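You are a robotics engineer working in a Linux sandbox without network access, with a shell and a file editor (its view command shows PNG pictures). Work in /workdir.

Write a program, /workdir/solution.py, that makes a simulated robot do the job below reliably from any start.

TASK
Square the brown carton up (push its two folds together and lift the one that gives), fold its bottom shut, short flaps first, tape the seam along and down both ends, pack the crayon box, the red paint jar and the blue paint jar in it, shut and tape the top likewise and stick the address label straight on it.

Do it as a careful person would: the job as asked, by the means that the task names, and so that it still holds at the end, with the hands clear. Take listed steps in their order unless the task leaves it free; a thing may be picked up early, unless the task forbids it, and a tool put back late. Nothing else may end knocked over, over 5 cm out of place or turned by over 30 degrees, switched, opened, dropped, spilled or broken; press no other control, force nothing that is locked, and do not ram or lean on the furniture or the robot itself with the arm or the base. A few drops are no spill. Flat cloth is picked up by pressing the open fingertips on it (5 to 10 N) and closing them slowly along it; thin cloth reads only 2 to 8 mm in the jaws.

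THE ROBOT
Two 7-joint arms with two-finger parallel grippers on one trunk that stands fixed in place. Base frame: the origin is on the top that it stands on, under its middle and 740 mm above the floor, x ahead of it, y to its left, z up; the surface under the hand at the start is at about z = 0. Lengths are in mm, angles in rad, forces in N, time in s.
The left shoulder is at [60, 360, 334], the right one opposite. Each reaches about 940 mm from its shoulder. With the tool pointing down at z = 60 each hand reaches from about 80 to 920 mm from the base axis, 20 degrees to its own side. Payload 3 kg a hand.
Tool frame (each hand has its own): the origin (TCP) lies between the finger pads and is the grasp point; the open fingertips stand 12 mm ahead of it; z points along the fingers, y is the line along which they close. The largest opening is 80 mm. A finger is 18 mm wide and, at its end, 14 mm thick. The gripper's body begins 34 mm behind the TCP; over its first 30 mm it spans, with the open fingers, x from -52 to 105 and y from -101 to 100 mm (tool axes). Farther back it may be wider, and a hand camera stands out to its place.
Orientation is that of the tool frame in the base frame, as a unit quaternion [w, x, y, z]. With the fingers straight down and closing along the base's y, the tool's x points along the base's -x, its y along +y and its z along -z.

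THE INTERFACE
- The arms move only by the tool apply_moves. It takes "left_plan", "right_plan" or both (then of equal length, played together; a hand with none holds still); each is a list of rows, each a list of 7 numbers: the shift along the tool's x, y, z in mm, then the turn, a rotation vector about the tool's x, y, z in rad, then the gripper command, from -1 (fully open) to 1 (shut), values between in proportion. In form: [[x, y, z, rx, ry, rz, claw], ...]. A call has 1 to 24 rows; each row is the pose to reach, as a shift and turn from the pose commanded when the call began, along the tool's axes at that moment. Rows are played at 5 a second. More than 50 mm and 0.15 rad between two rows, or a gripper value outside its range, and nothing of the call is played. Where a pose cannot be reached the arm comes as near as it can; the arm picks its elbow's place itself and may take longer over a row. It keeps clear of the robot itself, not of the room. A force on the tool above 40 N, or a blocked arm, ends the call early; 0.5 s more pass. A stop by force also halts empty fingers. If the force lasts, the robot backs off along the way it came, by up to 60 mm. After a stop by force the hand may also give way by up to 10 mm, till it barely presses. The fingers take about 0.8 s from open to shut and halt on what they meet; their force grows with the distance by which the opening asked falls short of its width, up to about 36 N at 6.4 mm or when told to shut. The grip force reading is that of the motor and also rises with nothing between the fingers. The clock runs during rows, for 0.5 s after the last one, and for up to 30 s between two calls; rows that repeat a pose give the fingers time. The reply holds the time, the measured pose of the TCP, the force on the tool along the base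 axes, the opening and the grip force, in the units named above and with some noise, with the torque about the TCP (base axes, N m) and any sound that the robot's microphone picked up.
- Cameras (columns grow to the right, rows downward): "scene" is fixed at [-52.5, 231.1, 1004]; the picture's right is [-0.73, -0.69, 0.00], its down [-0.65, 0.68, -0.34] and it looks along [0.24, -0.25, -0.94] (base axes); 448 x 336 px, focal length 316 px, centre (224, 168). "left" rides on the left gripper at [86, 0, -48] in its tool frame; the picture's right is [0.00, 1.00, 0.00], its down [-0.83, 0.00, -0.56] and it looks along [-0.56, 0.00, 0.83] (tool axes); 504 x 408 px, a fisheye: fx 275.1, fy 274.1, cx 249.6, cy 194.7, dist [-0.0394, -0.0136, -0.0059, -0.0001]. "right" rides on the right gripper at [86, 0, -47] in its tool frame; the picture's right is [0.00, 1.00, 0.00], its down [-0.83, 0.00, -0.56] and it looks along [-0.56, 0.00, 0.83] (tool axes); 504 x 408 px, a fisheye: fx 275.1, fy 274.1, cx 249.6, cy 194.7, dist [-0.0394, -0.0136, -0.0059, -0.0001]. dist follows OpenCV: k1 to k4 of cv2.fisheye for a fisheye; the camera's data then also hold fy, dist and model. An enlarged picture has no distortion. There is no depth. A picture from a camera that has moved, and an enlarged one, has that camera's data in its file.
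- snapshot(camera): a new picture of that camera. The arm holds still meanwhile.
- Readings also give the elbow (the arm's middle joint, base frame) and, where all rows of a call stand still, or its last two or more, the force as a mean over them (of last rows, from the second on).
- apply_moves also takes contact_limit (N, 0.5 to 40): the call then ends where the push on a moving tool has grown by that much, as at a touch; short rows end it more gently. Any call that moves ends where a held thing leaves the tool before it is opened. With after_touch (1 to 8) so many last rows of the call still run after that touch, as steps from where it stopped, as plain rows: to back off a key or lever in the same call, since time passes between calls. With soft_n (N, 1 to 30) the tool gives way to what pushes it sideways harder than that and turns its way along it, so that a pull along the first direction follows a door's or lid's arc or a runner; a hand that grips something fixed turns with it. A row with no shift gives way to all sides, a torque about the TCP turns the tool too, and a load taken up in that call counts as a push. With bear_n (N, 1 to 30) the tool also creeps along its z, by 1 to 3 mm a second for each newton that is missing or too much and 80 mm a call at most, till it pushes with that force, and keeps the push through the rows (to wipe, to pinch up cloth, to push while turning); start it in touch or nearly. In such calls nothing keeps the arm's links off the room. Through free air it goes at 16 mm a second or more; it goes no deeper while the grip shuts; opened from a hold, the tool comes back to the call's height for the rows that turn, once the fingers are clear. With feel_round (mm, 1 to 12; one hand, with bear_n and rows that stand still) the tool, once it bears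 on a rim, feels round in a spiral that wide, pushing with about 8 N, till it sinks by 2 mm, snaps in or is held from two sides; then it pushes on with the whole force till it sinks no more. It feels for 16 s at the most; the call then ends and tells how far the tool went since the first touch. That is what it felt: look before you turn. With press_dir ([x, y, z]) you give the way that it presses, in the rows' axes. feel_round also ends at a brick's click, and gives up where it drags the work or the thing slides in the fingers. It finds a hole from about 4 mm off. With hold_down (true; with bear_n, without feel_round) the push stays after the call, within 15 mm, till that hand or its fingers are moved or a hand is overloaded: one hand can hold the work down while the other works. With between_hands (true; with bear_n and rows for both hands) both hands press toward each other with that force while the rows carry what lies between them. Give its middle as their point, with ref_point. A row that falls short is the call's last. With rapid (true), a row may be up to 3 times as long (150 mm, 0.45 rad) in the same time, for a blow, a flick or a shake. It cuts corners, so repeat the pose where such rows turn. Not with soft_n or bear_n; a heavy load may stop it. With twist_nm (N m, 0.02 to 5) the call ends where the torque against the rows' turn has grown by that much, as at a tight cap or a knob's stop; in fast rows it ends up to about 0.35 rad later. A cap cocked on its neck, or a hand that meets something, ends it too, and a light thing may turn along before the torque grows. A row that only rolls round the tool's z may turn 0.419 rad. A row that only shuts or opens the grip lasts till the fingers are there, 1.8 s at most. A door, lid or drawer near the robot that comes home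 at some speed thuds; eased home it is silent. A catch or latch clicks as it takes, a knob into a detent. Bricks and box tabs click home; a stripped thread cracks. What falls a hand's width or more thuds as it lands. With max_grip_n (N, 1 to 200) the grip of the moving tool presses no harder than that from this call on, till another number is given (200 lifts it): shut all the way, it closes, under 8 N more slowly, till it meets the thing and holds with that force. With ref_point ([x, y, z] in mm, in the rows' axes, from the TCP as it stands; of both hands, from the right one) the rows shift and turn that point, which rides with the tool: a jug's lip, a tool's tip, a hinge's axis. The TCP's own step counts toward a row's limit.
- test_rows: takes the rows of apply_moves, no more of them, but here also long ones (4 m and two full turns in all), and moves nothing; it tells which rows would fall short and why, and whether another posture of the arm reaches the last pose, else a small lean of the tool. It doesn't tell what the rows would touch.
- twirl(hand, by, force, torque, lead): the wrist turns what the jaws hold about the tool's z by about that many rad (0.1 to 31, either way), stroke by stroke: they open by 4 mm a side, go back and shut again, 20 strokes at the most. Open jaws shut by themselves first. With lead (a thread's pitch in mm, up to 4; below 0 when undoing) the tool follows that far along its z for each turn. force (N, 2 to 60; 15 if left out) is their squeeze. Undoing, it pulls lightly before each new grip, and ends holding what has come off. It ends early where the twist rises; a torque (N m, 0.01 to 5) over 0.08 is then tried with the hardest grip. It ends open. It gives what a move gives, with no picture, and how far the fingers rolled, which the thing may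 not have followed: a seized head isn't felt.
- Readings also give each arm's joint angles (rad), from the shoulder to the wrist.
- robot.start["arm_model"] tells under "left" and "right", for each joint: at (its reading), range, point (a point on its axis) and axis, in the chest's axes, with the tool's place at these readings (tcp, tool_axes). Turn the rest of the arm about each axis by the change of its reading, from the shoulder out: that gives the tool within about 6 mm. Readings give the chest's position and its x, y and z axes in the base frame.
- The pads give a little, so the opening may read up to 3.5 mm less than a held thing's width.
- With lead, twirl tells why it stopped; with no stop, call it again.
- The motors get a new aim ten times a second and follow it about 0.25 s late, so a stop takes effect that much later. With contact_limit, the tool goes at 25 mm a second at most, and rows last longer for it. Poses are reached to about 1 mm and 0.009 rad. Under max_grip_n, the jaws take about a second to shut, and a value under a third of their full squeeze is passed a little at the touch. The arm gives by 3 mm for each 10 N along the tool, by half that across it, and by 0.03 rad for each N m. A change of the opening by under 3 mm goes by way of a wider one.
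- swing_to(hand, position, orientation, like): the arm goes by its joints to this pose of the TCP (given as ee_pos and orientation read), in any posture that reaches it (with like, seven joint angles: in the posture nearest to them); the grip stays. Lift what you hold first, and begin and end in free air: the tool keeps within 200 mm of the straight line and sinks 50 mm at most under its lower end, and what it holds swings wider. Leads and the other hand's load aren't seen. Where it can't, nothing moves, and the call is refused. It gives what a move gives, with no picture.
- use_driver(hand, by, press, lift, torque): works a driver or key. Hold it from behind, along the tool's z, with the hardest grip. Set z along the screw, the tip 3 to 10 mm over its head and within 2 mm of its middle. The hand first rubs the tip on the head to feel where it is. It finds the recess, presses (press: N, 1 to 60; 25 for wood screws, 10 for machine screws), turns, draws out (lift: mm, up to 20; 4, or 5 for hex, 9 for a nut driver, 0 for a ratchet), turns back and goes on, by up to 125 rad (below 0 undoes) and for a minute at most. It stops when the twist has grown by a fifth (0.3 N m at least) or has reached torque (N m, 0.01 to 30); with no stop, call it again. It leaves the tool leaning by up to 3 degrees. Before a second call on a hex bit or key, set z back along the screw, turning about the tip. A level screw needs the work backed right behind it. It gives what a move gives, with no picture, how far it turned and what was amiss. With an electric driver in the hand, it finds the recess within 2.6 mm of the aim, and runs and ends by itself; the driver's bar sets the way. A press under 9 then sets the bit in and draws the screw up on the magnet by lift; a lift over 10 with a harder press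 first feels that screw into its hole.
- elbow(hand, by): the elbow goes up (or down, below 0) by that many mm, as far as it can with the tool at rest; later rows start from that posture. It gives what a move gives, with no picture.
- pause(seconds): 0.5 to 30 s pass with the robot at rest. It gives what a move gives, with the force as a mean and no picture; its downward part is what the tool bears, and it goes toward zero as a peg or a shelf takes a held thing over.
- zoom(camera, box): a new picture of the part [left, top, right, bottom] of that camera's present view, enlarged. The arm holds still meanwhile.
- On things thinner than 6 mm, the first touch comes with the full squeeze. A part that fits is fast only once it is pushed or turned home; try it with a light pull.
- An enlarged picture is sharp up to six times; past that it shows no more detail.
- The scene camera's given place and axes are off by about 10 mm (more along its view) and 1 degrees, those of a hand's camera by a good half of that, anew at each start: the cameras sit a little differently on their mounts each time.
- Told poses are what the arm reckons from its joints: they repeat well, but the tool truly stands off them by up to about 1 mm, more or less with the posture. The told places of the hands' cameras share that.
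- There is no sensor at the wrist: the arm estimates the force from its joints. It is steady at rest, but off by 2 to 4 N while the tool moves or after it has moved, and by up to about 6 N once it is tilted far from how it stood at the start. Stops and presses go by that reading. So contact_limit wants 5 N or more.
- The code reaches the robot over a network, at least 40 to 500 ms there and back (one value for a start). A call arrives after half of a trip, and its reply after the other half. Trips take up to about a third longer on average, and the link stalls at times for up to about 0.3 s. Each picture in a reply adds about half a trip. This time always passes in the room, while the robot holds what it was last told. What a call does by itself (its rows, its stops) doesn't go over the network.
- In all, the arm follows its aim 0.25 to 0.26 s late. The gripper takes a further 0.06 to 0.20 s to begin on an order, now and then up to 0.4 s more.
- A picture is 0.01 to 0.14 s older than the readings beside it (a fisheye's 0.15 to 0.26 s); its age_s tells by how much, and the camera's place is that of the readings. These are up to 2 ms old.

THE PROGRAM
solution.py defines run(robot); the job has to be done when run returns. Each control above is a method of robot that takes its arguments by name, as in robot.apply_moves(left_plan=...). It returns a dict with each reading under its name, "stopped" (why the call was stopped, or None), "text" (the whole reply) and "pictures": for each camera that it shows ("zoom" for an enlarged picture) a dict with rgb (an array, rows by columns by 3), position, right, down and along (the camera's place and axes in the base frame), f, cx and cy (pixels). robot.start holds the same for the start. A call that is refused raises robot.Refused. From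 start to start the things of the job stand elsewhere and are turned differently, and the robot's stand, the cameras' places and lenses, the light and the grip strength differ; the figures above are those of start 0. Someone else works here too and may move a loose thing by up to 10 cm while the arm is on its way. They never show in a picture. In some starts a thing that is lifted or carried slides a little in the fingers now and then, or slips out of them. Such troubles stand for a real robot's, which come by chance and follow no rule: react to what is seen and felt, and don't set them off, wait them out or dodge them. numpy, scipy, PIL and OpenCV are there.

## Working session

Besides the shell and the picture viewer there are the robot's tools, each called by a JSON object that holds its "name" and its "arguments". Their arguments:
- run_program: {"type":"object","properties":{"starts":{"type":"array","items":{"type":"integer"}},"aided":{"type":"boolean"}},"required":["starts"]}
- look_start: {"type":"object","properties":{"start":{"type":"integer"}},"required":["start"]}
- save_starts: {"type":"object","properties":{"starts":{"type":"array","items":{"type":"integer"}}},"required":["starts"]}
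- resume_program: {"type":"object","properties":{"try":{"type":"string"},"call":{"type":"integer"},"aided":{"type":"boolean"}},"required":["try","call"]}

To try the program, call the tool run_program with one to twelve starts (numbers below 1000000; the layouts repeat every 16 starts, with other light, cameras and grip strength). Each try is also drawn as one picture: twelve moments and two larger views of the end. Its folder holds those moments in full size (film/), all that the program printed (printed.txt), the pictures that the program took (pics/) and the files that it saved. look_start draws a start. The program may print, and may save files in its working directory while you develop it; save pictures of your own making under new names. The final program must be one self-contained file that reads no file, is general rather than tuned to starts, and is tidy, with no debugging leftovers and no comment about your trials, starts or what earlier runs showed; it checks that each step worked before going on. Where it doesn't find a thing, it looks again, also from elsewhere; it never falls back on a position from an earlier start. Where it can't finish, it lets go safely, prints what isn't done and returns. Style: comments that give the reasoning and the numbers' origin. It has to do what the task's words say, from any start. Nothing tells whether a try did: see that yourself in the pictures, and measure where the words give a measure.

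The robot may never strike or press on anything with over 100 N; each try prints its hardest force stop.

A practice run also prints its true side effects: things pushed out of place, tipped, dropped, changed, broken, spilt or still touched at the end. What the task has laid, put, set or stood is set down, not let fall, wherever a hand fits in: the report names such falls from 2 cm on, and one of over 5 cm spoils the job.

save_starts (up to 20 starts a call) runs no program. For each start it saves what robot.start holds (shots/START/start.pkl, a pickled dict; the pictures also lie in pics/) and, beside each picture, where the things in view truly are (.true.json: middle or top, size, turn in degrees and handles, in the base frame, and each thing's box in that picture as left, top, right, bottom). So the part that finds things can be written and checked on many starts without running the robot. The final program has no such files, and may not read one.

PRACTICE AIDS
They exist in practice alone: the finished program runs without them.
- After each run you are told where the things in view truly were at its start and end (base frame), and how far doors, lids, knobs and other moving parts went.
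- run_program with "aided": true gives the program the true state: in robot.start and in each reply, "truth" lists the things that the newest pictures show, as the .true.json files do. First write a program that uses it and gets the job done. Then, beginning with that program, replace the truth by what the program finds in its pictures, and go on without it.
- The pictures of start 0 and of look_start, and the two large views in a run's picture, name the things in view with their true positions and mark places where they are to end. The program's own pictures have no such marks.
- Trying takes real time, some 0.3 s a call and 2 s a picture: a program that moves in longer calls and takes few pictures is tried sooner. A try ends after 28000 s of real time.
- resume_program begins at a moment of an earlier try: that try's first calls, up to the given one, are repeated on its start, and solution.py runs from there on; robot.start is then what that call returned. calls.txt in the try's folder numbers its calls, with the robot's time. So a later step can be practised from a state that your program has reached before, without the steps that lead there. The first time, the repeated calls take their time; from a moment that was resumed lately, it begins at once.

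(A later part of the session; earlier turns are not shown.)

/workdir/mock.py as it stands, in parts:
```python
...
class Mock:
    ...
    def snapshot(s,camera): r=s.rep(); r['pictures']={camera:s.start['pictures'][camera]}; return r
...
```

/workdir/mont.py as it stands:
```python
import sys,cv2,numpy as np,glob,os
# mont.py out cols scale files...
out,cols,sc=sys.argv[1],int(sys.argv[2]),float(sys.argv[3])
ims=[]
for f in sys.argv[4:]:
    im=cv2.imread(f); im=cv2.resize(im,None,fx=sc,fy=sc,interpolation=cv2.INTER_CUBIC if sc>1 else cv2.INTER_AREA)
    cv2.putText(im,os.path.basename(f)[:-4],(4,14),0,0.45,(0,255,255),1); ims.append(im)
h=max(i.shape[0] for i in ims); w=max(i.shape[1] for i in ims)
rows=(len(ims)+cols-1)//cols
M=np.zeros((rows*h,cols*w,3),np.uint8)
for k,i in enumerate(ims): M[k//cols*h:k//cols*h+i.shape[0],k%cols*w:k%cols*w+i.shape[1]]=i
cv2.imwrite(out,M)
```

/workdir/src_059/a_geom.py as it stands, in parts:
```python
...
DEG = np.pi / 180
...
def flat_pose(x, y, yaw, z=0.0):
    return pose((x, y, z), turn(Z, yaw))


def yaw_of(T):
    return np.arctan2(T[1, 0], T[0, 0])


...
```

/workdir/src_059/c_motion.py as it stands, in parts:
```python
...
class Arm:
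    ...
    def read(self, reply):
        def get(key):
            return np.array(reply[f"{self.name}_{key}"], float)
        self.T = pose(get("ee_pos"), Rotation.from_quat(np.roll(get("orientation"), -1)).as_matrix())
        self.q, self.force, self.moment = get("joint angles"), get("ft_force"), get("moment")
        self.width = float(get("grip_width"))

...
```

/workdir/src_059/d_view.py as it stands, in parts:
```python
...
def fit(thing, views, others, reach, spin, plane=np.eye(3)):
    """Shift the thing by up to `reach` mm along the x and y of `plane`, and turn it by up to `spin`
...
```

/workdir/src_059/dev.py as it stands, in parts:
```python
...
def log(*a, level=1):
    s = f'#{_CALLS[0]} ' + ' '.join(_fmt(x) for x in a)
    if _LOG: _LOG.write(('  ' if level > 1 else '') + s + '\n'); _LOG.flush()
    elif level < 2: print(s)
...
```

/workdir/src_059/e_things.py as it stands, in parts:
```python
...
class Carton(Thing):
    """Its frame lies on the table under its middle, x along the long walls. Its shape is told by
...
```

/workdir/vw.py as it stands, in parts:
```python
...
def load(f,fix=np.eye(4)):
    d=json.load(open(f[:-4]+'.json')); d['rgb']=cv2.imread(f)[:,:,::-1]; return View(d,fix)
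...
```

```bash
cd /workdir && python3 lg.py 059_start118 1 340 394 | grep -v -E "refused|TEXT heard" | cut -c1-170; python3 lg.py 059_start118 1 120 175 | grep -E "press|rolled|hub|take" | cut -c1-170;  python3 lg.py 059_start122 1 135 190 | grep -E "press|rolled|hub|take|tape|spot" | cut -c1-170
```

```text
== runs/059_start118
343 s spot tape gun 16 sup 0.84 [251.3 -553.0] 9.71 moved 2.49
346 s take tape gun 22.0
347 s hub 0.87 [0.25 0.00 -1.00]
358 s spot carton 16 sup 0.89 [458.0 -148.0] 104.3 moved 2.24
360 s holding [-1.30 -0.50 4.30]
361 s hub 0.97 [-2.00 0.00 2.00]
363 s press (-108 -34 50) [0.00 0.00 0.00] -10.4 [-9.41 0.33 8.70] 23.8
364 s press (-108 -34 50) [-4.00 0.00 0.00] -6.12 [-2.55 -0.28 2.80] 23.8
365 s press (-108 -34 50) [-8.00 0.00 0.00] -2.62 [1.02 0.77 2.50] 23.4
366 s rolled (-99 17 72) [-109.4 0.46 17.7] [0.15 0.17 -2.10] ()
367 s press (-93 8 76) [0.00 0.00 0.00] 0.35 [-4.24 0.36 -3.20] 22.8
368 s rolled (-40 8 88) [-46.9 -0.60 7.34] [-5.33 0.53 -0.90] ()
371 s holding [-5.50 4.40 13.3]
374 s rolled (120 -8 155) [118.0 -1.21 -3.25] [-0.51 0.85 4.00] (snap)
375 s press (108 -8 155) [0.00 0.00 0.00] 7.66 [1.31 0.70 2.80] 22.0
376 s press (108 -8 155) [-2.50 0.00 0.00] 7.14 [1.26 0.92 3.00] 22.0
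377 s press (108 -8 155) [-5.00 0.00 0.00] 7.64 [1.99 0.53 1.60] 22.0
378 s rolled (108 -42 155) [100.3 -1.03 -31.3] [7.89 2.22 15.0] ()
390 s sound (False False False False False)
393 s swing right [459.4 7.40 267.4] q [1.73 0.03 -0.92 2.27 -0.44 0.78 1.07] off 0.76 stopped (right hand): the force on the tool passed its limit at 47 N (the readings 
128 s take tape gun 22.0
129 s hub 0.97 [0.25 0.00 -0.50]
145 s hub 0.97 [-0.50 0.00 2.00]
147 s press (-108 -34 50) [0.00 0.00 0.00] 2.29 [-4.24 0.79 -1.40] 22.0
148 s press (-108 -34 50) [1.84 0.00 0.00] 0.91 [-4.84 1.25 -2.20] 22.0
149 s rolled (-99 17 72) [-97.0 -0.38 16.7] [2.09 0.08 -1.80] (rip)
150 s press (-93 8 76) [0.00 0.00 0.00] -1.23 [-0.43 0.32 8.70] 22.0
151 s rolled (-40 8 88) [-38.3 -1.26 13.1] [-1.40 0.57 9.00] (rip rip)
158 s rolled (120 -8 155) [120.7 0.32 -8.76] [2.30 2.92 -1.30] (rip rip rip rip)
159 s press (108 -8 155) [0.00 0.00 0.00] -4.21 [7.87 1.27 -1.90] 22.8
160 s press (108 -8 155) [3.37 0.00 0.00] -0.59 [5.09 2.92 -3.90] 22.8
161 s rolled (108 -42 155) [114.5 0.81 -43.5] [4.96 1.61 -1.70] (rip)
144 s spot carton 16 sup 0.91 [458.0 -148.5] 104.3 moved 2.25
147 s hub 0.97 [-1.25 0.00 0.50]
149 s press (-108 -34 50) [0.00 0.00 0.00] 1.88 [-3.55 -3.02 -5.10] 22.1
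150 s press (-108 -34 50) [1.50 0.00 0.00] 0.46 [-4.98 -1.73 -3.90] 22.2
151 s rolled (-99 17 72) [-98.0 0.21 17.2] [-0.78 -1.45 -5.10] ()
152 s press (-93 8 76) [0.00 0.00 0.00] 0.51 [-2.36 -2.39 2.30] 22.0
153 s rolled (-40 8 88) [-38.3 -1.21 11.2] [-1.80 -0.99 6.30] (rip rip)
159 s rolled (120 -8 155) [120.7 -0.15 -8.02] [-0.40 -2.79 -3.90] (rip rip rip rip rip)
160 s press (108 -8 155) [0.00 0.00 0.00] -1.27 [5.90 -3.57 -4.10] 22.9
161 s rolled (108 -42 155) [111.2 -0.68 -43.2] [4.19 -1.38 -2.50] (rip)
180 s spot tape gun 16 sup 0.84 [249.3 -550.7] 8.83 moved 0.98
189 s spot carton 30 sup 0.97 [457.3 -145.0] 104.1 moved 3.58
189 s tape 1 (2.50 2.50 2.40 2.30 2.30 2.30 2.30 2.30)
189 s tape 1 (0.60 0.50 0.50 0.40 0.30 0.30 0.30 0.20 0.20 0.20 0.20 0.20 0.20 0.30 0.30 0.40 0.50 0.50 0.60 0.70 0.90 1.00 1.10 1.30 1.60)
189 s tape -1 (2.40 2.30 2.30 2.20 2.20 2.50 2.30 2.20)
189 s tape -1 (2.20 2.10 2.20 2.20 2.10 2.20 2.30 2.30 2.30 2.30 2.30 2.20 2.20 1.90 1.60 1.40 1.00 0.90 0.60 0.50 0.40 0.40 0.40 0.40 0.60)
189 s FAILED the tape did not stick all along the seam tape
```

```bash
cd /workdir && python3 lg.py 059_start123 2 378 392 | cut -c1-150; python3 lg.py 059_start123 2 455 480 | cut -c1-170; grep "spot tape gun 160" runs/059_start123/log.txt
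```

```text
== runs/059_start123
378 s swing right [340.5 -705.3 228.6] q [0.31 -0.38 -1.62 2.71 -1.45 -0.22 -1.79] off 0.02 None
378 s refused right [0.46 -0.31 -2.05 2.77 -2.29 -0.33 -2.40] it found no way there; nothing moved
378 s choices right 72 (16 frame5@(4, 18)/7)
379 s swing right [305.8 -815.7 279.0] q [0.27 -0.43 -1.60 2.67 -0.73 -0.28 -1.52] off 0.12 None
380 s swing right [210.7 -878.6 274.3] q [0.20 -0.50 -1.51 2.67 0.16 -0.31 -1.41] off 0.06 None
381 s swing right [127.1 -854.0 223.9] q [0.13 -0.55 -1.43 2.67 0.95 -0.33 -1.20] off 0.10 None
381 s refused right [0.09 -0.64 -1.37 2.62 1.88 -0.39 -1.13] it found no way there; nothing moved
381 s FAILED the right hand found no way to [ 184. -628.  132.] return_gun > put_gun > travel
382 s rows right t 901.4 [127.2 -854.0 323.8] err [-0.04 0.30 0.30] 0.00 F [0.70 -1.80 -5.40] w 22.0 q [-0.92 -0.35 -0.46 2.67 0.73 0.11 -0.78] None
382 s choices right 69 (16 frame5@(5, 18)/7)
382 s refused right [-0.29 -0.50 -0.98 2.70 1.65 -0.09 -0.72] it found no way there; nothing moved
382 s choices right 62 (16 frame5@(5, 18)/7)
382 s refused right [-0.29 -0.50 -0.98 2.70 1.65 -0.09 -0.72] it found no way there; nothing moved
382 s choices right 59 (16 frame5@(5, 18)/7)
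382 s refused right [-0.33 -0.54 -1.03 2.66 1.65 -0.15 -0.81] it found no way there; nothing moved
382 s choices right 51 (16 frame5@(4, 18)/7)
383 s swing right [156.4 -861.0 306.7] q [-0.57 -0.35 -0.87 2.70 -0.07 -0.00 -1.16] off 0.04 None
384 s swing right [213.4 -824.5 263.8] q [-0.24 -0.33 -1.23 2.73 -0.72 -0.10 -1.65] off 0.06 None
385 s swing right [253.2 -727.7 197.8] q [0.13 -0.32 -1.67 2.75 -1.55 -0.22 -1.99] off 0.02 None
386 s swing right [223.9 -598.7 132.5] q [0.45 -0.32 -2.04 2.77 -2.30 -0.33 -2.40] off 0.02 None
387 s rows right t 914.9 [123.8 -568.4 77.7] err [-0.31 -0.13 0.20] 0.00 F [0.70 0.80 -4.30] w 22.0 q [0.35 -0.49 -2.38 2.78 -2.63 -0.28 -2.54] None
388 s rows right t 917.4 [123.7 -568.2 32.5] err [-0.41 0.07 0.00] 0.00 F [0.90 0.90 -3.00] w 22.0 q [0.43 -0.67 -2.51 2.72 -2.71 -0.15 -2.55] None
389 s rows right t 918.7 [123.8 -568.1 32.9] err [-0.31 0.17 0.40] 0.00 F [1.60 0.70 1.70] w 45.8 q [0.43 -0.67 -2.51 2.72 -2.71 -0.15 -2.55] None
390 s rows right t 920.6 [223.8 -598.2 133.1] err [-0.31 0.07 0.60] 0.01 F [0.70 0.80 -1.70] w 45.8 q [0.48 -0.30 -2.07 2.77 -2.29 -0.35 -2.41] None
391 s spot tape gun 16 sup 0.73 [167.6 -552.1] -2.54 moved 1.75
391 s choices left 798 (72 joint@(0, 3)/1)
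392 s swing left [494.2 253.3 339.9] q [0.12 -0.32 0.07 2.40 0.17 1.04 -0.38] off 0.00 None
== runs/059_start123
455 s swing left [481.5 449.4 233.4] q [-0.43 -0.11 0.37 2.46 -0.49 1.02 -0.12] off 0.05 None
456 s swing left [495.8 265.6 77.6] q [-0.55 0.40 0.79 2.44 -0.97 0.75 0.10] off 0.03 None
457 s swing left [428.7 7.80 113.4] q [-0.66 0.88 1.19 2.41 -1.45 0.46 0.33] off 0.04 None
458 s swing left [419.5 12.6 68.4] q [-0.57 0.92 1.05 2.38 -1.60 0.41 0.41] off 0.03 None
460 s spot carton 16 sup 0.83 [458.4 -142.5] 104.7 moved 1.80
461 s rows left t 1049.2 [426.7 -20.9 67.7] err [0.27 -0.27 -0.43] 0.00 F [-1.10 -0.60 0.30] w 60.0 q [-0.47 0.96 1.04 2.30 -1.57 0.45 0.43] None
461 s rows right t 1049.2 [490.5 -265.4 65.3] err [-0.20 0.42 0.30] 0.00 F [0.80 -1.40 0.00] w 60.0 q [0.14 0.34 -0.07 2.42 0.97 0.78 -2.60] None
462 s rows left t 1050.5 [430.7 -30.3 67.3] err [0.85 3.39 -0.83] 0.01 F [-2.60 9.40 0.30] w 60.3 q [-0.45 0.97 1.04 2.27 -1.55 0.46 0.43] None
462 s rows right t 1050.5 [489.2 -257.1 65.4] err [1.92 -4.34 0.40] 0.01 F [2.90 -8.90 0.40] w 60.0 q [0.14 0.34 -0.05 2.43 0.99 0.76 -2.60] None
462 s squeeze 0 8.92
463 s rows left t 1053.9 [290.6 -15.9 75.5] err [0.13 3.32 -0.63] 0.01 F [-2.90 13.1 -1.70] w 60.0 q [-0.47 0.85 1.13 2.56 -1.82 0.45 0.79] None
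463 s rows right t 1053.9 [330.7 -246.5 73.3] err [0.91 -4.25 0.30] 0.01 F [3.80 -13.0 -1.90] w 60.0 q [0.19 0.03 0.04 2.90 1.33 0.62 -2.77] None
463 s squeeze 0 12.8
464 s rows left t 1055.0 [289.9 -16.2 67.9] err [-0.57 3.02 -0.23] 0.01 F [-4.70 13.0 1.10] w 60.3 q [-0.45 0.87 1.11 2.54 -1.85 0.45 0.81] None
464 s rows right t 1055.0 [330.1 -246.8 65.8] err [0.31 -4.55 0.80] 0.01 F [2.60 -14.4 0.00] w 60.0 q [0.19 0.06 0.04 2.89 1.36 0.62 -2.81] None
465 s rows left t 1056.7 [281.6 29.4 68.0] err [-0.27 -0.13 -0.13] 0.00 F [-1.90 -0.50 0.10] w 60.0 q [-0.58 0.81 1.11 2.65 -1.94 0.39 0.83] None
465 s rows right t 1056.7 [338.4 -290.7 64.5] err [0.01 0.30 -0.50] 0.00 F [-0.30 -0.30 0.20] w 60.0 q [0.10 0.07 -0.04 2.88 1.20 0.66 -2.83] None
465 s17 STEP 17 put the leaflet back clock 1056.7 cpu 121
465 s17 choices left 66 (36 room2@(0, 16)/1)
466 s17 swing left [391.2 195.6 55.6] q [-0.64 0.41 1.01 2.66 -1.21 0.63 0.38] off 0.03 None
467 s17 swing left [455.9 430.1 198.1] q [-0.56 -0.11 0.58 2.57 -0.59 0.95 0.02] off 0.09 None
468 s17 swing left [400.5 479.7 400.4] q [-0.30 -0.63 -0.03 2.49 -0.02 1.28 -0.32] off 0.01 None
469 s17 rows right t 1063.4 [338.0 -290.5 65.6] err [-0.39 0.50 0.60] 0.00 F [-1.60 0.40 1.00] w 49.9 q [0.10 0.07 -0.04 2.88 1.20 0.66 -2.82] None
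469 s17 choices right 83 (28 room0@(6, 16)/36)
470 s17 swing right [442.9 -385.0 157.1] q [-0.02 -0.10 -0.15 2.70 0.57 0.70 -2.35] off 0.04 None
471 s17 swing right [488.3 -532.7 285.5] q [-0.20 -0.27 -0.19 2.53 -0.04 0.73 -1.90] off 0.01 None
472 s17 swing right [536.4 -772.7 341.9] q [-0.43 0.05 -0.28 2.17 -0.74 0.43 -1.58] off 0.02 None
473 s17 spot leaflet 16 sup 0.79 [512.5 -837.1] -90.2 moved 1.50
474 s17 rows right t 1072.5 [562.4 -835.4 257.9] err [2.14 1.85 2.87] 0.01 F [1.80 2.90 3.40] w 49.9 q [-0.38 0.56 -0.25 1.58 -0.71 1.15 -1.99] None
475 s17 rows right t 1073.8 [562.1 -835.7 257.6] err [1.84 1.55 2.57] 0.01 F [1.20 1.50 3.50] w 2.90 q [-0.38 0.56 -0.25 1.58 -0.71 1.16 -1.99] None
475 s17 take leaflet 2.90
476 s17 rows right t 1079.3 [553.7 -156.3 258.7] err [0.12 0.26 -0.33] 0.01 F [1.30 -3.10 0.10] w 2.90 q [0.35 0.45 0.23 1.66 -0.45 1.75 -1.21] None
477 s17 rows right t 1080.2 [555.3 -156.3 257.7] err [1.72 0.26 2.67] 0.01 F [-0.90 -2.70 6.40] w 2.90 q [0.35 0.46 0.23 1.65 -0.45 1.75 -1.21] None
478 s17 rows right t 1082.0 [555.5 -156.2 257.8] err [1.92 0.36 2.77] 0.01 F [-0.60 -1.30 -0.90] w 50.5 q [0.35 0.46 0.23 1.65 -0.45 1.76 -1.21] None
479 s17 rows right t 1084.0 [520.6 -97.2 342.0] err [0.00 0.30 0.23] 0.01 F [0.50 0.20 -2.60] w 50.5 q [0.45 0.02 0.28 2.07 -0.68 1.29 -0.62] None
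480 s17 spot leaflet 16 sup 0.75 [504.0 -163.3] -82.0 moved 2.25
480 s17 choices left 68 (36 room2@(0, 16)/1)
#31 spot tape gun 160 sup 0.86 [166.6 -541.1] -1.09 moved 3.61
```

```bash
cd /workdir
sed -n 464,474p runs/059_start123/calls.txt | tr '\n' ';'; ls runs/059_start123/pics | grep png | tail -6 | tr '\n' ' '; echo; python3 - <<'EOF'
import glob,re
for d in sorted(glob.glob('runs/059*')):
    L=open(d+'/log.txt').read()
    a=L.split('STEP 14')[1]; pre,post=a.split('take label'); post=post.split('spot carton')[0]
    sw=re.findall(r'swing left \[(\S+) (\S+) (\S+)\] q \[(.*?)\]',post)
    q0=re.findall(r'rows left.* q \[(.*?)\]',pre)[-1]
    print(d[-3:],len(re.findall('swing left',pre)),len(sw),'minx',min(float(s[0]) for s in sw),'maxz',max(float(s[2]) for s in sw),'|',q0,'|',sw[-1][3])
EOF
ls runs/059_start118/pics | grep right.png | tr '\n' ' ' | cut -c380-700
```

```text
464 1055.0 s apply_moves;465 1056.7 s apply_moves;466 1058.8 s swing_to;467 1060.5 s swing_to;468 1062.3 s swing_to;469 1063.4 s apply_moves;470 1066.1 s swing_to;471 1067.8 s swing_to;472 1069.7 s swing_to;473 1069.9 s snapshot;474 1072.5 s apply_moves;486_right.png 508_right.png 518_left.png 519_right.png 533_right.png 540_right.png 
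116 5 10 minx -271.8 maxz 872.2 | 2.05 -0.23 0.06 2.81 -0.41 1.48 0.99 | -0.54 0.47 1.42 2.37 -2.16 0.46 -0.06
117 9 6 minx -5.9 maxz 534.8 | 1.87 -0.22 0.25 2.81 -0.38 1.46 0.96 | 0.46 0.11 0.39 2.27 -2.35 0.15 0.42
118 6 7 minx -213.1 maxz 533.0 | 1.98 -0.23 0.13 2.81 -0.39 1.47 0.97 | -0.89 0.85 1.26 2.20 -1.98 0.15 -0.96
119 11 11 minx -250.9 maxz 772.0 | 0.30 0.94 1.88 2.87 -0.98 2.02 1.38 | 0.83 0.10 0.02 2.26 -2.40 0.13 0.50
120 6 6 minx -92.9 maxz 496.6 | 2.21 -0.22 -0.10 2.80 -0.42 1.49 1.01 | 0.55 0.11 0.31 2.27 -2.38 0.15 0.46
121 6 7 minx -184.0 maxz 656.3 | 2.15 -0.29 -0.02 2.85 -0.49 1.41 1.11 | -0.57 0.63 1.35 2.33 -2.03 0.22 -0.38
122 6 6 minx -74.7 maxz 333.1 | 2.20 -0.22 0.02 2.81 -0.53 1.44 0.92 | 0.62 0.11 0.23 2.26 -2.39 0.14 0.48
123 5 7 minx -133.3 maxz 354.7 | 0.90 -1.43 1.54 2.78 0.63 1.68 -0.14 | 0.01 0.14 0.84 2.30 -2.29 0.20 0.32
124 5 6 minx -26.0 maxz 439.4 | 2.04 -0.22 0.08 2.81 -0.40 1.48 0.98 | 0.76 0.13 0.12 2.24 -2.24 0.17 0.37
125 7 7 minx -43.6 maxz 581.0 | 0.18 1.07 1.85 2.85 -0.98 2.07 1.64 | -0.56 0.64 1.33 2.31 -2.02 0.21 -0.40
126 5 8 minx -60.6 maxz 584.4 | 2.02 -0.23 0.09 2.81 -0.40 1.47 0.97 | 0.34 0.13 0.50 2.26 -2.38 0.15 0.41
127 5 6 minx -145.4 maxz 582.6 | 1.91 -0.23 0.21 2.81 -0.38 1.46 0.96 | 0.51 0.11 0.34 2.28 -2.34 0.16 0.42
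07_right.png 452_right.png 461_right.png 472_right.png 476_right.png 504_right.png 524_right.png 527_right.png 531_right.png 548_right.png 592_right.png 594_right.png 616_right.png 626_right.png 637_right.png 647_right.png 660_right.png 663_right.png 666_right.png 670_right.png 674_right.png 677_right.png 680_right.png 
```

```bash
cd /workdir && P=runs/059_start123; Q=runs/059_start118/pics; ls $P/film | tail -3; python3 mont.py v/m.png 4 0.8 $P/pics/518_left.png $P/pics/519_right.png $P/pics/540_right.png $(ls $P/film/11*) $Q/407_right.png $Q/452_right.png $Q/476_right.png $Q/504_right.png
```

```text
09_737s.png
10_1009s.png
11_1089s.png
```

View /workdir/v/m.png

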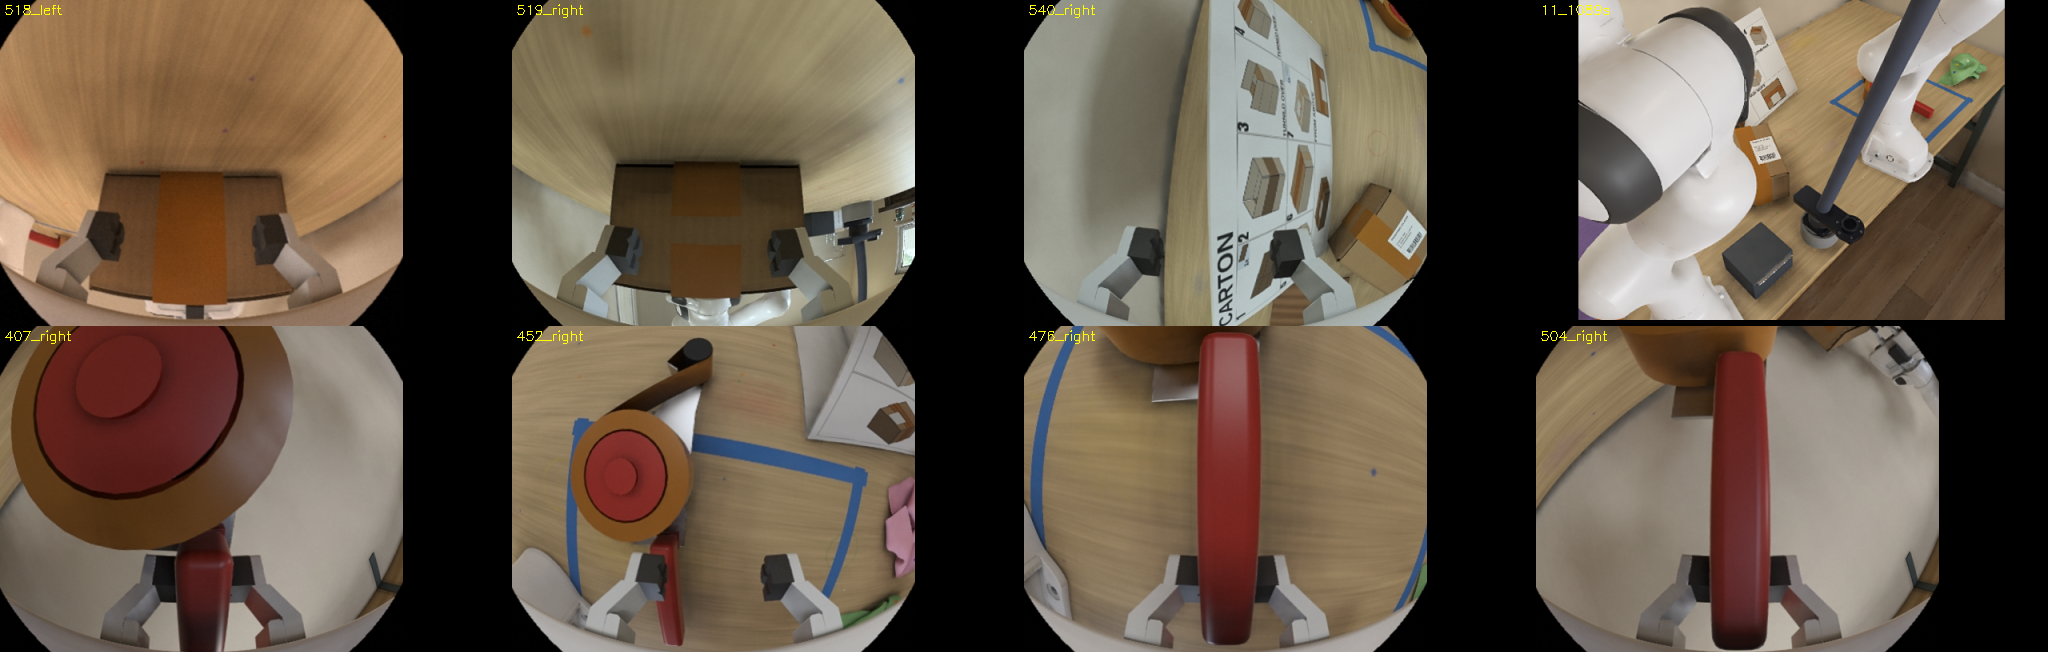

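```bash
cd /workdir && cat vw.py | head -30; cat ft.py | head -20; python3 lg.py 059_start123 2 480 499 | cut -c1-130; sed -n 480,495p runs/059_start123/calls.txt | tr '\n' ';'
```

```text
from lib import *
import json,glob,time
def load(f,fix=np.eye(4)):
    d=json.load(open(f[:-4]+'.json')); d['rgb']=cv2.imread(f)[:,:,::-1]; return View(d,fix)
def ortho(v,T,x0,x1,y0,y1,s,step=10):
    xs=np.arange(x0,x1,1/s); ys=np.arange(y1,y0,-1/s)
    im=v.colour(grid(T,xs,ys)).clip(0,255).astype(np.uint8)[:,:,::-1].copy(); o=im.copy()
    if step:
        for x in range(int(np.ceil(x0/step))*step,int(x1),step):
            u=int(round((x-x0)*s)); cv2.line(o,(u,0),(u,9999),(0,255,0),1)
        for y in range(int(np.ceil(y0/step))*step,int(y1),step):
            u=int(round((y1-y)*s)); cv2.line(o,(0,u),(9999,u),(0,255,0),1)
        im=cv2.addWeighted(im,.75,o,.25,0)
        for x in range(int(np.ceil(x0/step))*step,int(x1),step): cv2.putText(im,str(x),(int((x-x0)*s)+1,10),0,.35,(255,255,255))
        for y in range(int(np.ceil(y0/step))*step,int(y1),step): cv2.putText(im,str(y),(0,int((y1-y)*s)-1),0,.35,(255,255,255))
    return im
def sheet(ims,cols,f='v/m.png'):
    h=max(i.shape[0] for i in ims); w=max(i.shape[1] for i in ims); rows=-(-len(ims)//cols)
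    o=np.zeros((rows*h,cols*w,3),np.uint8)
    for k,i in enumerate(ims): o[k//cols*h:k//cols*h+i.shape[0],k%cols*w:k%cols*w+i.shape[1]]=i if i.ndim==3 else i[...,None]
    cv2.imwrite(f,o)
def draw(v,things,s=1.0,others=()):
    im=cv2.resize(v.rgb[:,:,::-1],None,fx=s,fy=s,interpolation=cv2.INTER_CUBIC)
    for t in things:
        o=Outline(t,v,[u for u in list(things)+list(others) if u is not t])
        if not len(o.points): continue
        for p,c in zip(v.pixel(o.points),np.max([o.contrast(np.eye(4)[None],d)[0] for d in (2,2+t.size()/80)],0)):
            cv2.circle(im,tuple((((p+.5)*s-.5)*16).round().astype(int)),16,(0,255,0) if c>.5 else (255,0,255),-1,cv2.LINE_AA,4)
    return im
import sys,pickle,os
os.environ['OMP_NUM_THREADS']='1'
from vw import *
from multiprocessing import Pool
NEW={'carton':lambda t:Carton(**t.shape),'leaflet':lambda t:leaflet(),'tape gun':lambda t:tape_gun(),'label':lambda t:label(),'goods board':lambda t:goods_board(),'crayon box':lambda t:crayon_box(),'red paint jar':lambda t:jar(t.name,RED),'blue paint jar':lambda t:jar(t.name,BLUE)}
MOUNT=pose((86,0,-47.5),axes(vec(-.56,0,.83),x=Y))
def get(f):
    thing,views,others,reach,spin,T,t=pickle.load(open(f,'rb')); n=NEW[thing.name](thing); n.T=thing.T
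    for v in views:
        if not isinstance(v.robot[-1],Block): v.robot.append(Block((-22,-101,-96),(22,101,-29),v.told@inv(MOUNT)))
    return n,views,others,reach,spin,T,t
def one(f):
    cv2.setNumThreads(1)
    thing,views,others,reach,spin,T0,t=get(f); t0=time.time()
    T,s=fit(thing,views,others,reach,spin); dt=time.time()-t0
    e=''
    if t:
        flat=thing.name=='carton' and thing.shape['walls']<10
        e=at(inv(T),t.get('mid',t['centre']))+X*70*flat
        if thing.name=='carton' and not flat and 'mid' not in t:
== runs/059_start123
480 s spot leaflet 16 sup 0.75 [504.0 -163.3] -82.0 moved 2.25
480 s choices left 68 (36 room2@(0, 16)/1)
481 s swing left [400.4 479.9 400.3] q [-0.30 -0.63 -0.03 2.49 -0.02 1.28 -0.32] off 0.00 None
481 s choices right 66 (36 room2@(0, 16)/1)
482 s swing right [499.3 -333.5 380.7] q [0.08 -0.30 0.12 2.28 -0.35 1.29 -0.47] off 0.01 None
483 s swing right [400.2 -479.8 400.2] q [-0.30 -0.63 -0.03 2.49 -0.02 1.28 -0.32] off 0.01 None
483 s DONE
480 1084.3 s snapshot;481 1085.5 s swing_to;482 1087.3 s swing_to;483 1089.0 s swing_to;
```

```bash
cd /workdir && python3 - <<'EOF'
from vw import *
v=load('runs/059_start123/pics/540_right.png')
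for T in (flat_pose(310,-131,100*DEG),flat_pose(258,-9,152*DEG)):
    c=Carton(lower=90,short=90,long=90); c.T=T
    T2,s=fit(c,[v],[],30,15*DEG); print(T2[:2,3],yaw_of(T2)/DEG,s)
EOF
for d in runs/059*; do python3 - $d <<'EOF'
import sys,re
d=sys.argv[1]; L=[l.split() for l in open(d+'/calls.txt') if l[0].isdigit()]
print(d[-3:],[(b[0],round(float(b[1])-float(a[1]),1)) for a,b in zip(L,L[1:]) if b[3]==a[3]=='swing_to' and float(b[1])-float(a[1])>4.2], re.findall(r'#(\d+) STEP 17',open(d+'/log.txt').read()))
EOF
done
```

```text
[ 323.62 -103.12] 97.26093946530244 0.25234017563023914
[258.    -4.75] 151.297676785975 0.9463708726007868
116 [('447', 5.5), ('448', 7.7)] ['496']
117 [('402', 4.8), ('404', 4.6), ('405', 13.7), ('406', 5.1)] ['466']
118 [('174', 4.8), ('507', 4.7), ('516', 5.6)] ['599']
119 [('184', 4.6), ('413', 9.3), ('418', 5.0), ('435', 16.5)] ['485']
120 [('378', 4.6), ('397', 4.4), ('398', 7.3)] ['458']
121 [('393', 6.0)] ['454']
122 [('468', 4.8)] ['529']
123 [('376', 5.6)] ['465']
124 [('170', 4.8), ('371', 4.7), ('397', 4.7)] ['457']
125 [('375', 4.8), ('394', 15.3)] ['457']
126 [('402', 4.5)] ['465']
127 [('394', 4.9), ('395', 6.7)] ['454']
```

```bash
cd /workdir && cat > solution.py <<'EOF'
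def run(robot):
    for t in robot.snapshot(camera='scene').get('truth') or []:
        if 'carton' in t['name']: print(t['name'], t['centre'], t['yaw'])
EOF
```

```text
(no output)
```

{"name": "resume_program", "arguments": {"try": "059_start123", "call": 469, "aided": true}}

```text
start 123: the program crashed; ended at 1059 s after 1 calls; force stops 0; side effects: none; picture: runs/060_start123/film.png
truly, at the start (base frame, mm): crayon box middle [376.0, 143.0, 17.0], turned 12.0 degrees; brown carton inside top [119.0, -104.0, 74.0], turned -89.0 degrees; paint jar middle [318.0, 222.0, 26.0], turned 9.0 degrees; paint jar middle [407.0, 235.0, 26.0], turned 9.0 degrees; address label middle [-2.0, 175.0, 75.0], turned -91.0 degrees; carton leaflet middle [506.0, -164.0, 133.0], turned -82.0 degrees; goods board middle [369.0, 184.0, 3.0], turned 9.0 degrees; purple painting shirt middle [370.0, 541.0, 6.0], its own corners (two of the hem, then the upper outer ends) [[203.0, 310.0, 8.0], [536.0, 310.0, 3.0], [622.0, 655.0, 3.0], [118.0, 655.0, 8.0]], the middle of its top edge [370.0, 744.0, 6.0], 100% lying open
truly, at the end (base frame, mm): brown carton middle [381.0, -118.0, 50.0], turned -80.0 degrees; crayon box middle [316.0, -173.0, 18.0], turned 9.0 degrees; brown carton inside top [310.0, -131.0, 8.0], turned -80.0 degrees; paint jar middle [277.0, -116.0, 26.0], turned 51.0 degrees; paint jar middle [337.0, -109.0, 26.0], turned -148.0 degrees; address label middle [274.0, -133.0, 100.0], turned -169.0 degrees; brown carton right wall middle [328.0, -231.0, 50.0], turned to 90.2 degrees (shut 90.0, open 0.0); brown carton right top flap middle [322.0, -195.0, 92.0], turned to 93.7 degrees (shut 90.0, open 0.0); brown carton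 right bottom flap middle [322.0, -195.0, 6.0], turned to 89.7 degrees (shut 90.0, open 0.0); brown carton front top flap middle [346.0, -124.0, 98.0], turned to 90.6 degrees (shut 90.0, open 0.0); brown carton back top flap middle [275.0, -136.0, 98.0], turned to 90.5 degrees (shut 90.0, open 0.0); brown carton front bottom flap middle [346.0, -124.0, 2.0], turned to 90.0 degrees (shut 90.0, open 0.0); brown carton back bottom flap middle [275.0, -136.0, 2.0], turned to 90.0 degrees (shut 90.0, open 0.0); brown carton back wall middle [239.0, -143.0, 50.0], turned to 89.8 degrees (shut 90.0, open 0.0); brown carton left top flap middle [298.0, -65.0, 91.0], turned to 95.5 degrees (shut 90.0, open 0.0); brown carton left wall middle [292.0, -30.0, 50.0], turned to 90.2 degrees (shut 90.0, open 0.0)
truly, parts that move: brown carton back top flap turns from 90 (shut) to 0 (open) degrees: 0 at the start, -100.6 to 90.7 on the way, 90.5 at the end; brown carton front top flap turns from 90 (shut) to 0 (open) degrees: 0 at the start, -101 to 90.7 on the way, 90.6 at the end; brown carton left top flap turns from 90 (shut) to 0 (open) degrees: 0 at the start, -148.7 to 157.5 on the way, 95.5 at the end; brown carton back wall turns from 90 (shut) to 0 (open) degrees: 178 at the start, 45 to 178 on the way, 89.8 at the end; brown carton back bottom flap turns from 90 (shut) to 0 (open) degrees: 0 at the start, 0 to 90.4 on the way, 90 at the end; brown carton left wall turns from 90 (shut) to 0 (open) degrees: 2 at the start, 2 to 135 on the way, 90.2 at the end; brown carton front bottom flap turns from 90 (shut) to 0 (open) degrees: 0 at the start, 0 to 90.4 on the way, 90 at the end; brown carton left bottom flap turns from 90 (shut) to 0 (open) degrees: 0 at the start,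 0 to 151.4 on the way, 89.7 at the end
Traceback (most recent call last):
  File "solution.py", line 3, in run
    if 'carton' in t['name']: print(t['name'], t['centre'], t['yaw'])
                                               ~^^^^^^^^^^
KeyError: 'centre'
```

```bash
cd /workdir && printf 'def run(robot):\n    robot.pause(seconds=0.5)\n' > solution.py
```

```text
(no output)
```

{"name": "resume_program", "arguments": {"try": "059_start123", "call": 470}}

```text
start 123: the program ran to its end; ended at 1064 s after 1 calls; force stops 0; side effects: none; picture: runs/061_start123/film.png
truly, at the start (base frame, mm): crayon box middle [376.0, 143.0, 17.0], turned 12.0 degrees; brown carton inside top [119.0, -104.0, 74.0], turned -89.0 degrees; paint jar middle [318.0, 222.0, 26.0], turned 9.0 degrees; paint jar middle [407.0, 235.0, 26.0], turned 9.0 degrees; address label middle [-2.0, 175.0, 75.0], turned -91.0 degrees; carton leaflet middle [506.0, -164.0, 133.0], turned -82.0 degrees; goods board middle [369.0, 184.0, 3.0], turned 9.0 degrees; purple painting shirt middle [370.0, 541.0, 6.0], its own corners (two of the hem, then the upper outer ends) [[203.0, 310.0, 8.0], [536.0, 310.0, 3.0], [622.0, 655.0, 3.0], [118.0, 655.0, 8.0]], the middle of its top edge [370.0, 744.0, 6.0], 100% lying open
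truly, at the end (base frame, mm): brown carton middle [381.0, -118.0, 50.0], turned -80.0 degrees; address label middle [274.0, -133.0, 100.0], turned -169.0 degrees; brown carton right wall middle [328.0, -231.0, 50.0], turned to 90.2 degrees (shut 90.0, open 0.0); brown carton right top flap middle [322.0, -195.0, 92.0], turned to 93.7 degrees (shut 90.0, open 0.0); brown carton front top flap middle [346.0, -124.0, 98.0], turned to 90.6 degrees (shut 90.0, open 0.0); brown carton back top flap middle [275.0, -136.0, 98.0], turned to 90.5 degrees (shut 90.0, open 0.0); red tape gun middle [169.0, -553.0, 29.0], turned -2.0 degrees; brown carton back wall middle [239.0, -143.0, 50.0], turned to 89.8 degrees (shut 90.0, open 0.0); brown carton left top flap middle [298.0, -65.0, 91.0], turned to 95.5 degrees (shut 90.0, open 0.0); purple painting shirt middle [370.0, 541.0, 6.0], its own corners (two of the hem, then the upper outer ends) [[203.0, 310.0, 8.0], [536.0, 310.0, 3.0], [622.0, 655.0, 3.0], [118.0, 655.0, 8.0]], the middle of its top edge [370.0, 744.0, 6.0], 100% lying open; brown carton left wall middle [292.0, -30.0, 50.0], turned to 90.2 degrees (shut 90.0, open 0.0); orange painting shirt middle [330.0, 541.0, 2.0], its own corners (two of the hem, then the upper outer ends) [[163.0, 310.0, 2.0], [497.0, 310.0, 2.0], [582.0, 656.0, 2.0], [78.0, 656.0, 3.0]], the middle of its top edge [330.0, 744.0, 2.0], 100% lying open
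truly, parts that move: brown carton right wall turns from 90 (shut) to 0 (open) degrees: 90.2 at the start, 90.2 to 90.2 on the way, 90.2 at the end; brown carton right top flap turns from 90 (shut) to 0 (open) degrees: 93.7 at the start, 93.7 to 93.7 on the way, 93.7 at the end; brown carton right bottom flap turns from 90 (shut) to 0 (open) degrees: 89.7 at the start, 89.7 to 89.7 on the way, 89.7 at the end; brown carton front top flap turns from 90 (shut) to 0 (open) degrees: 90.6 at the start, 90.6 to 90.6 on the way, 90.6 at the end; brown carton back top flap turns from 90 (shut) to 0 (open) degrees: 90.5 at the start, 90.5 to 90.5 on the way, 90.5 at the end; brown carton front bottom flap turns from 90 (shut) to 0 (open) degrees: 90 at the start, 90 to 90 on the way, 90 at the end; brown carton back bottom flap turns from 90 (shut) to 0 (open) degrees: 90 at the start, 90 to 90 on the way, 90 at the end; brown carton back wall turns from 90 (shut) to 0 (open) degrees: 89.8 at the start, 89.8 to 89.8 on the way, 89.8 at the end
```

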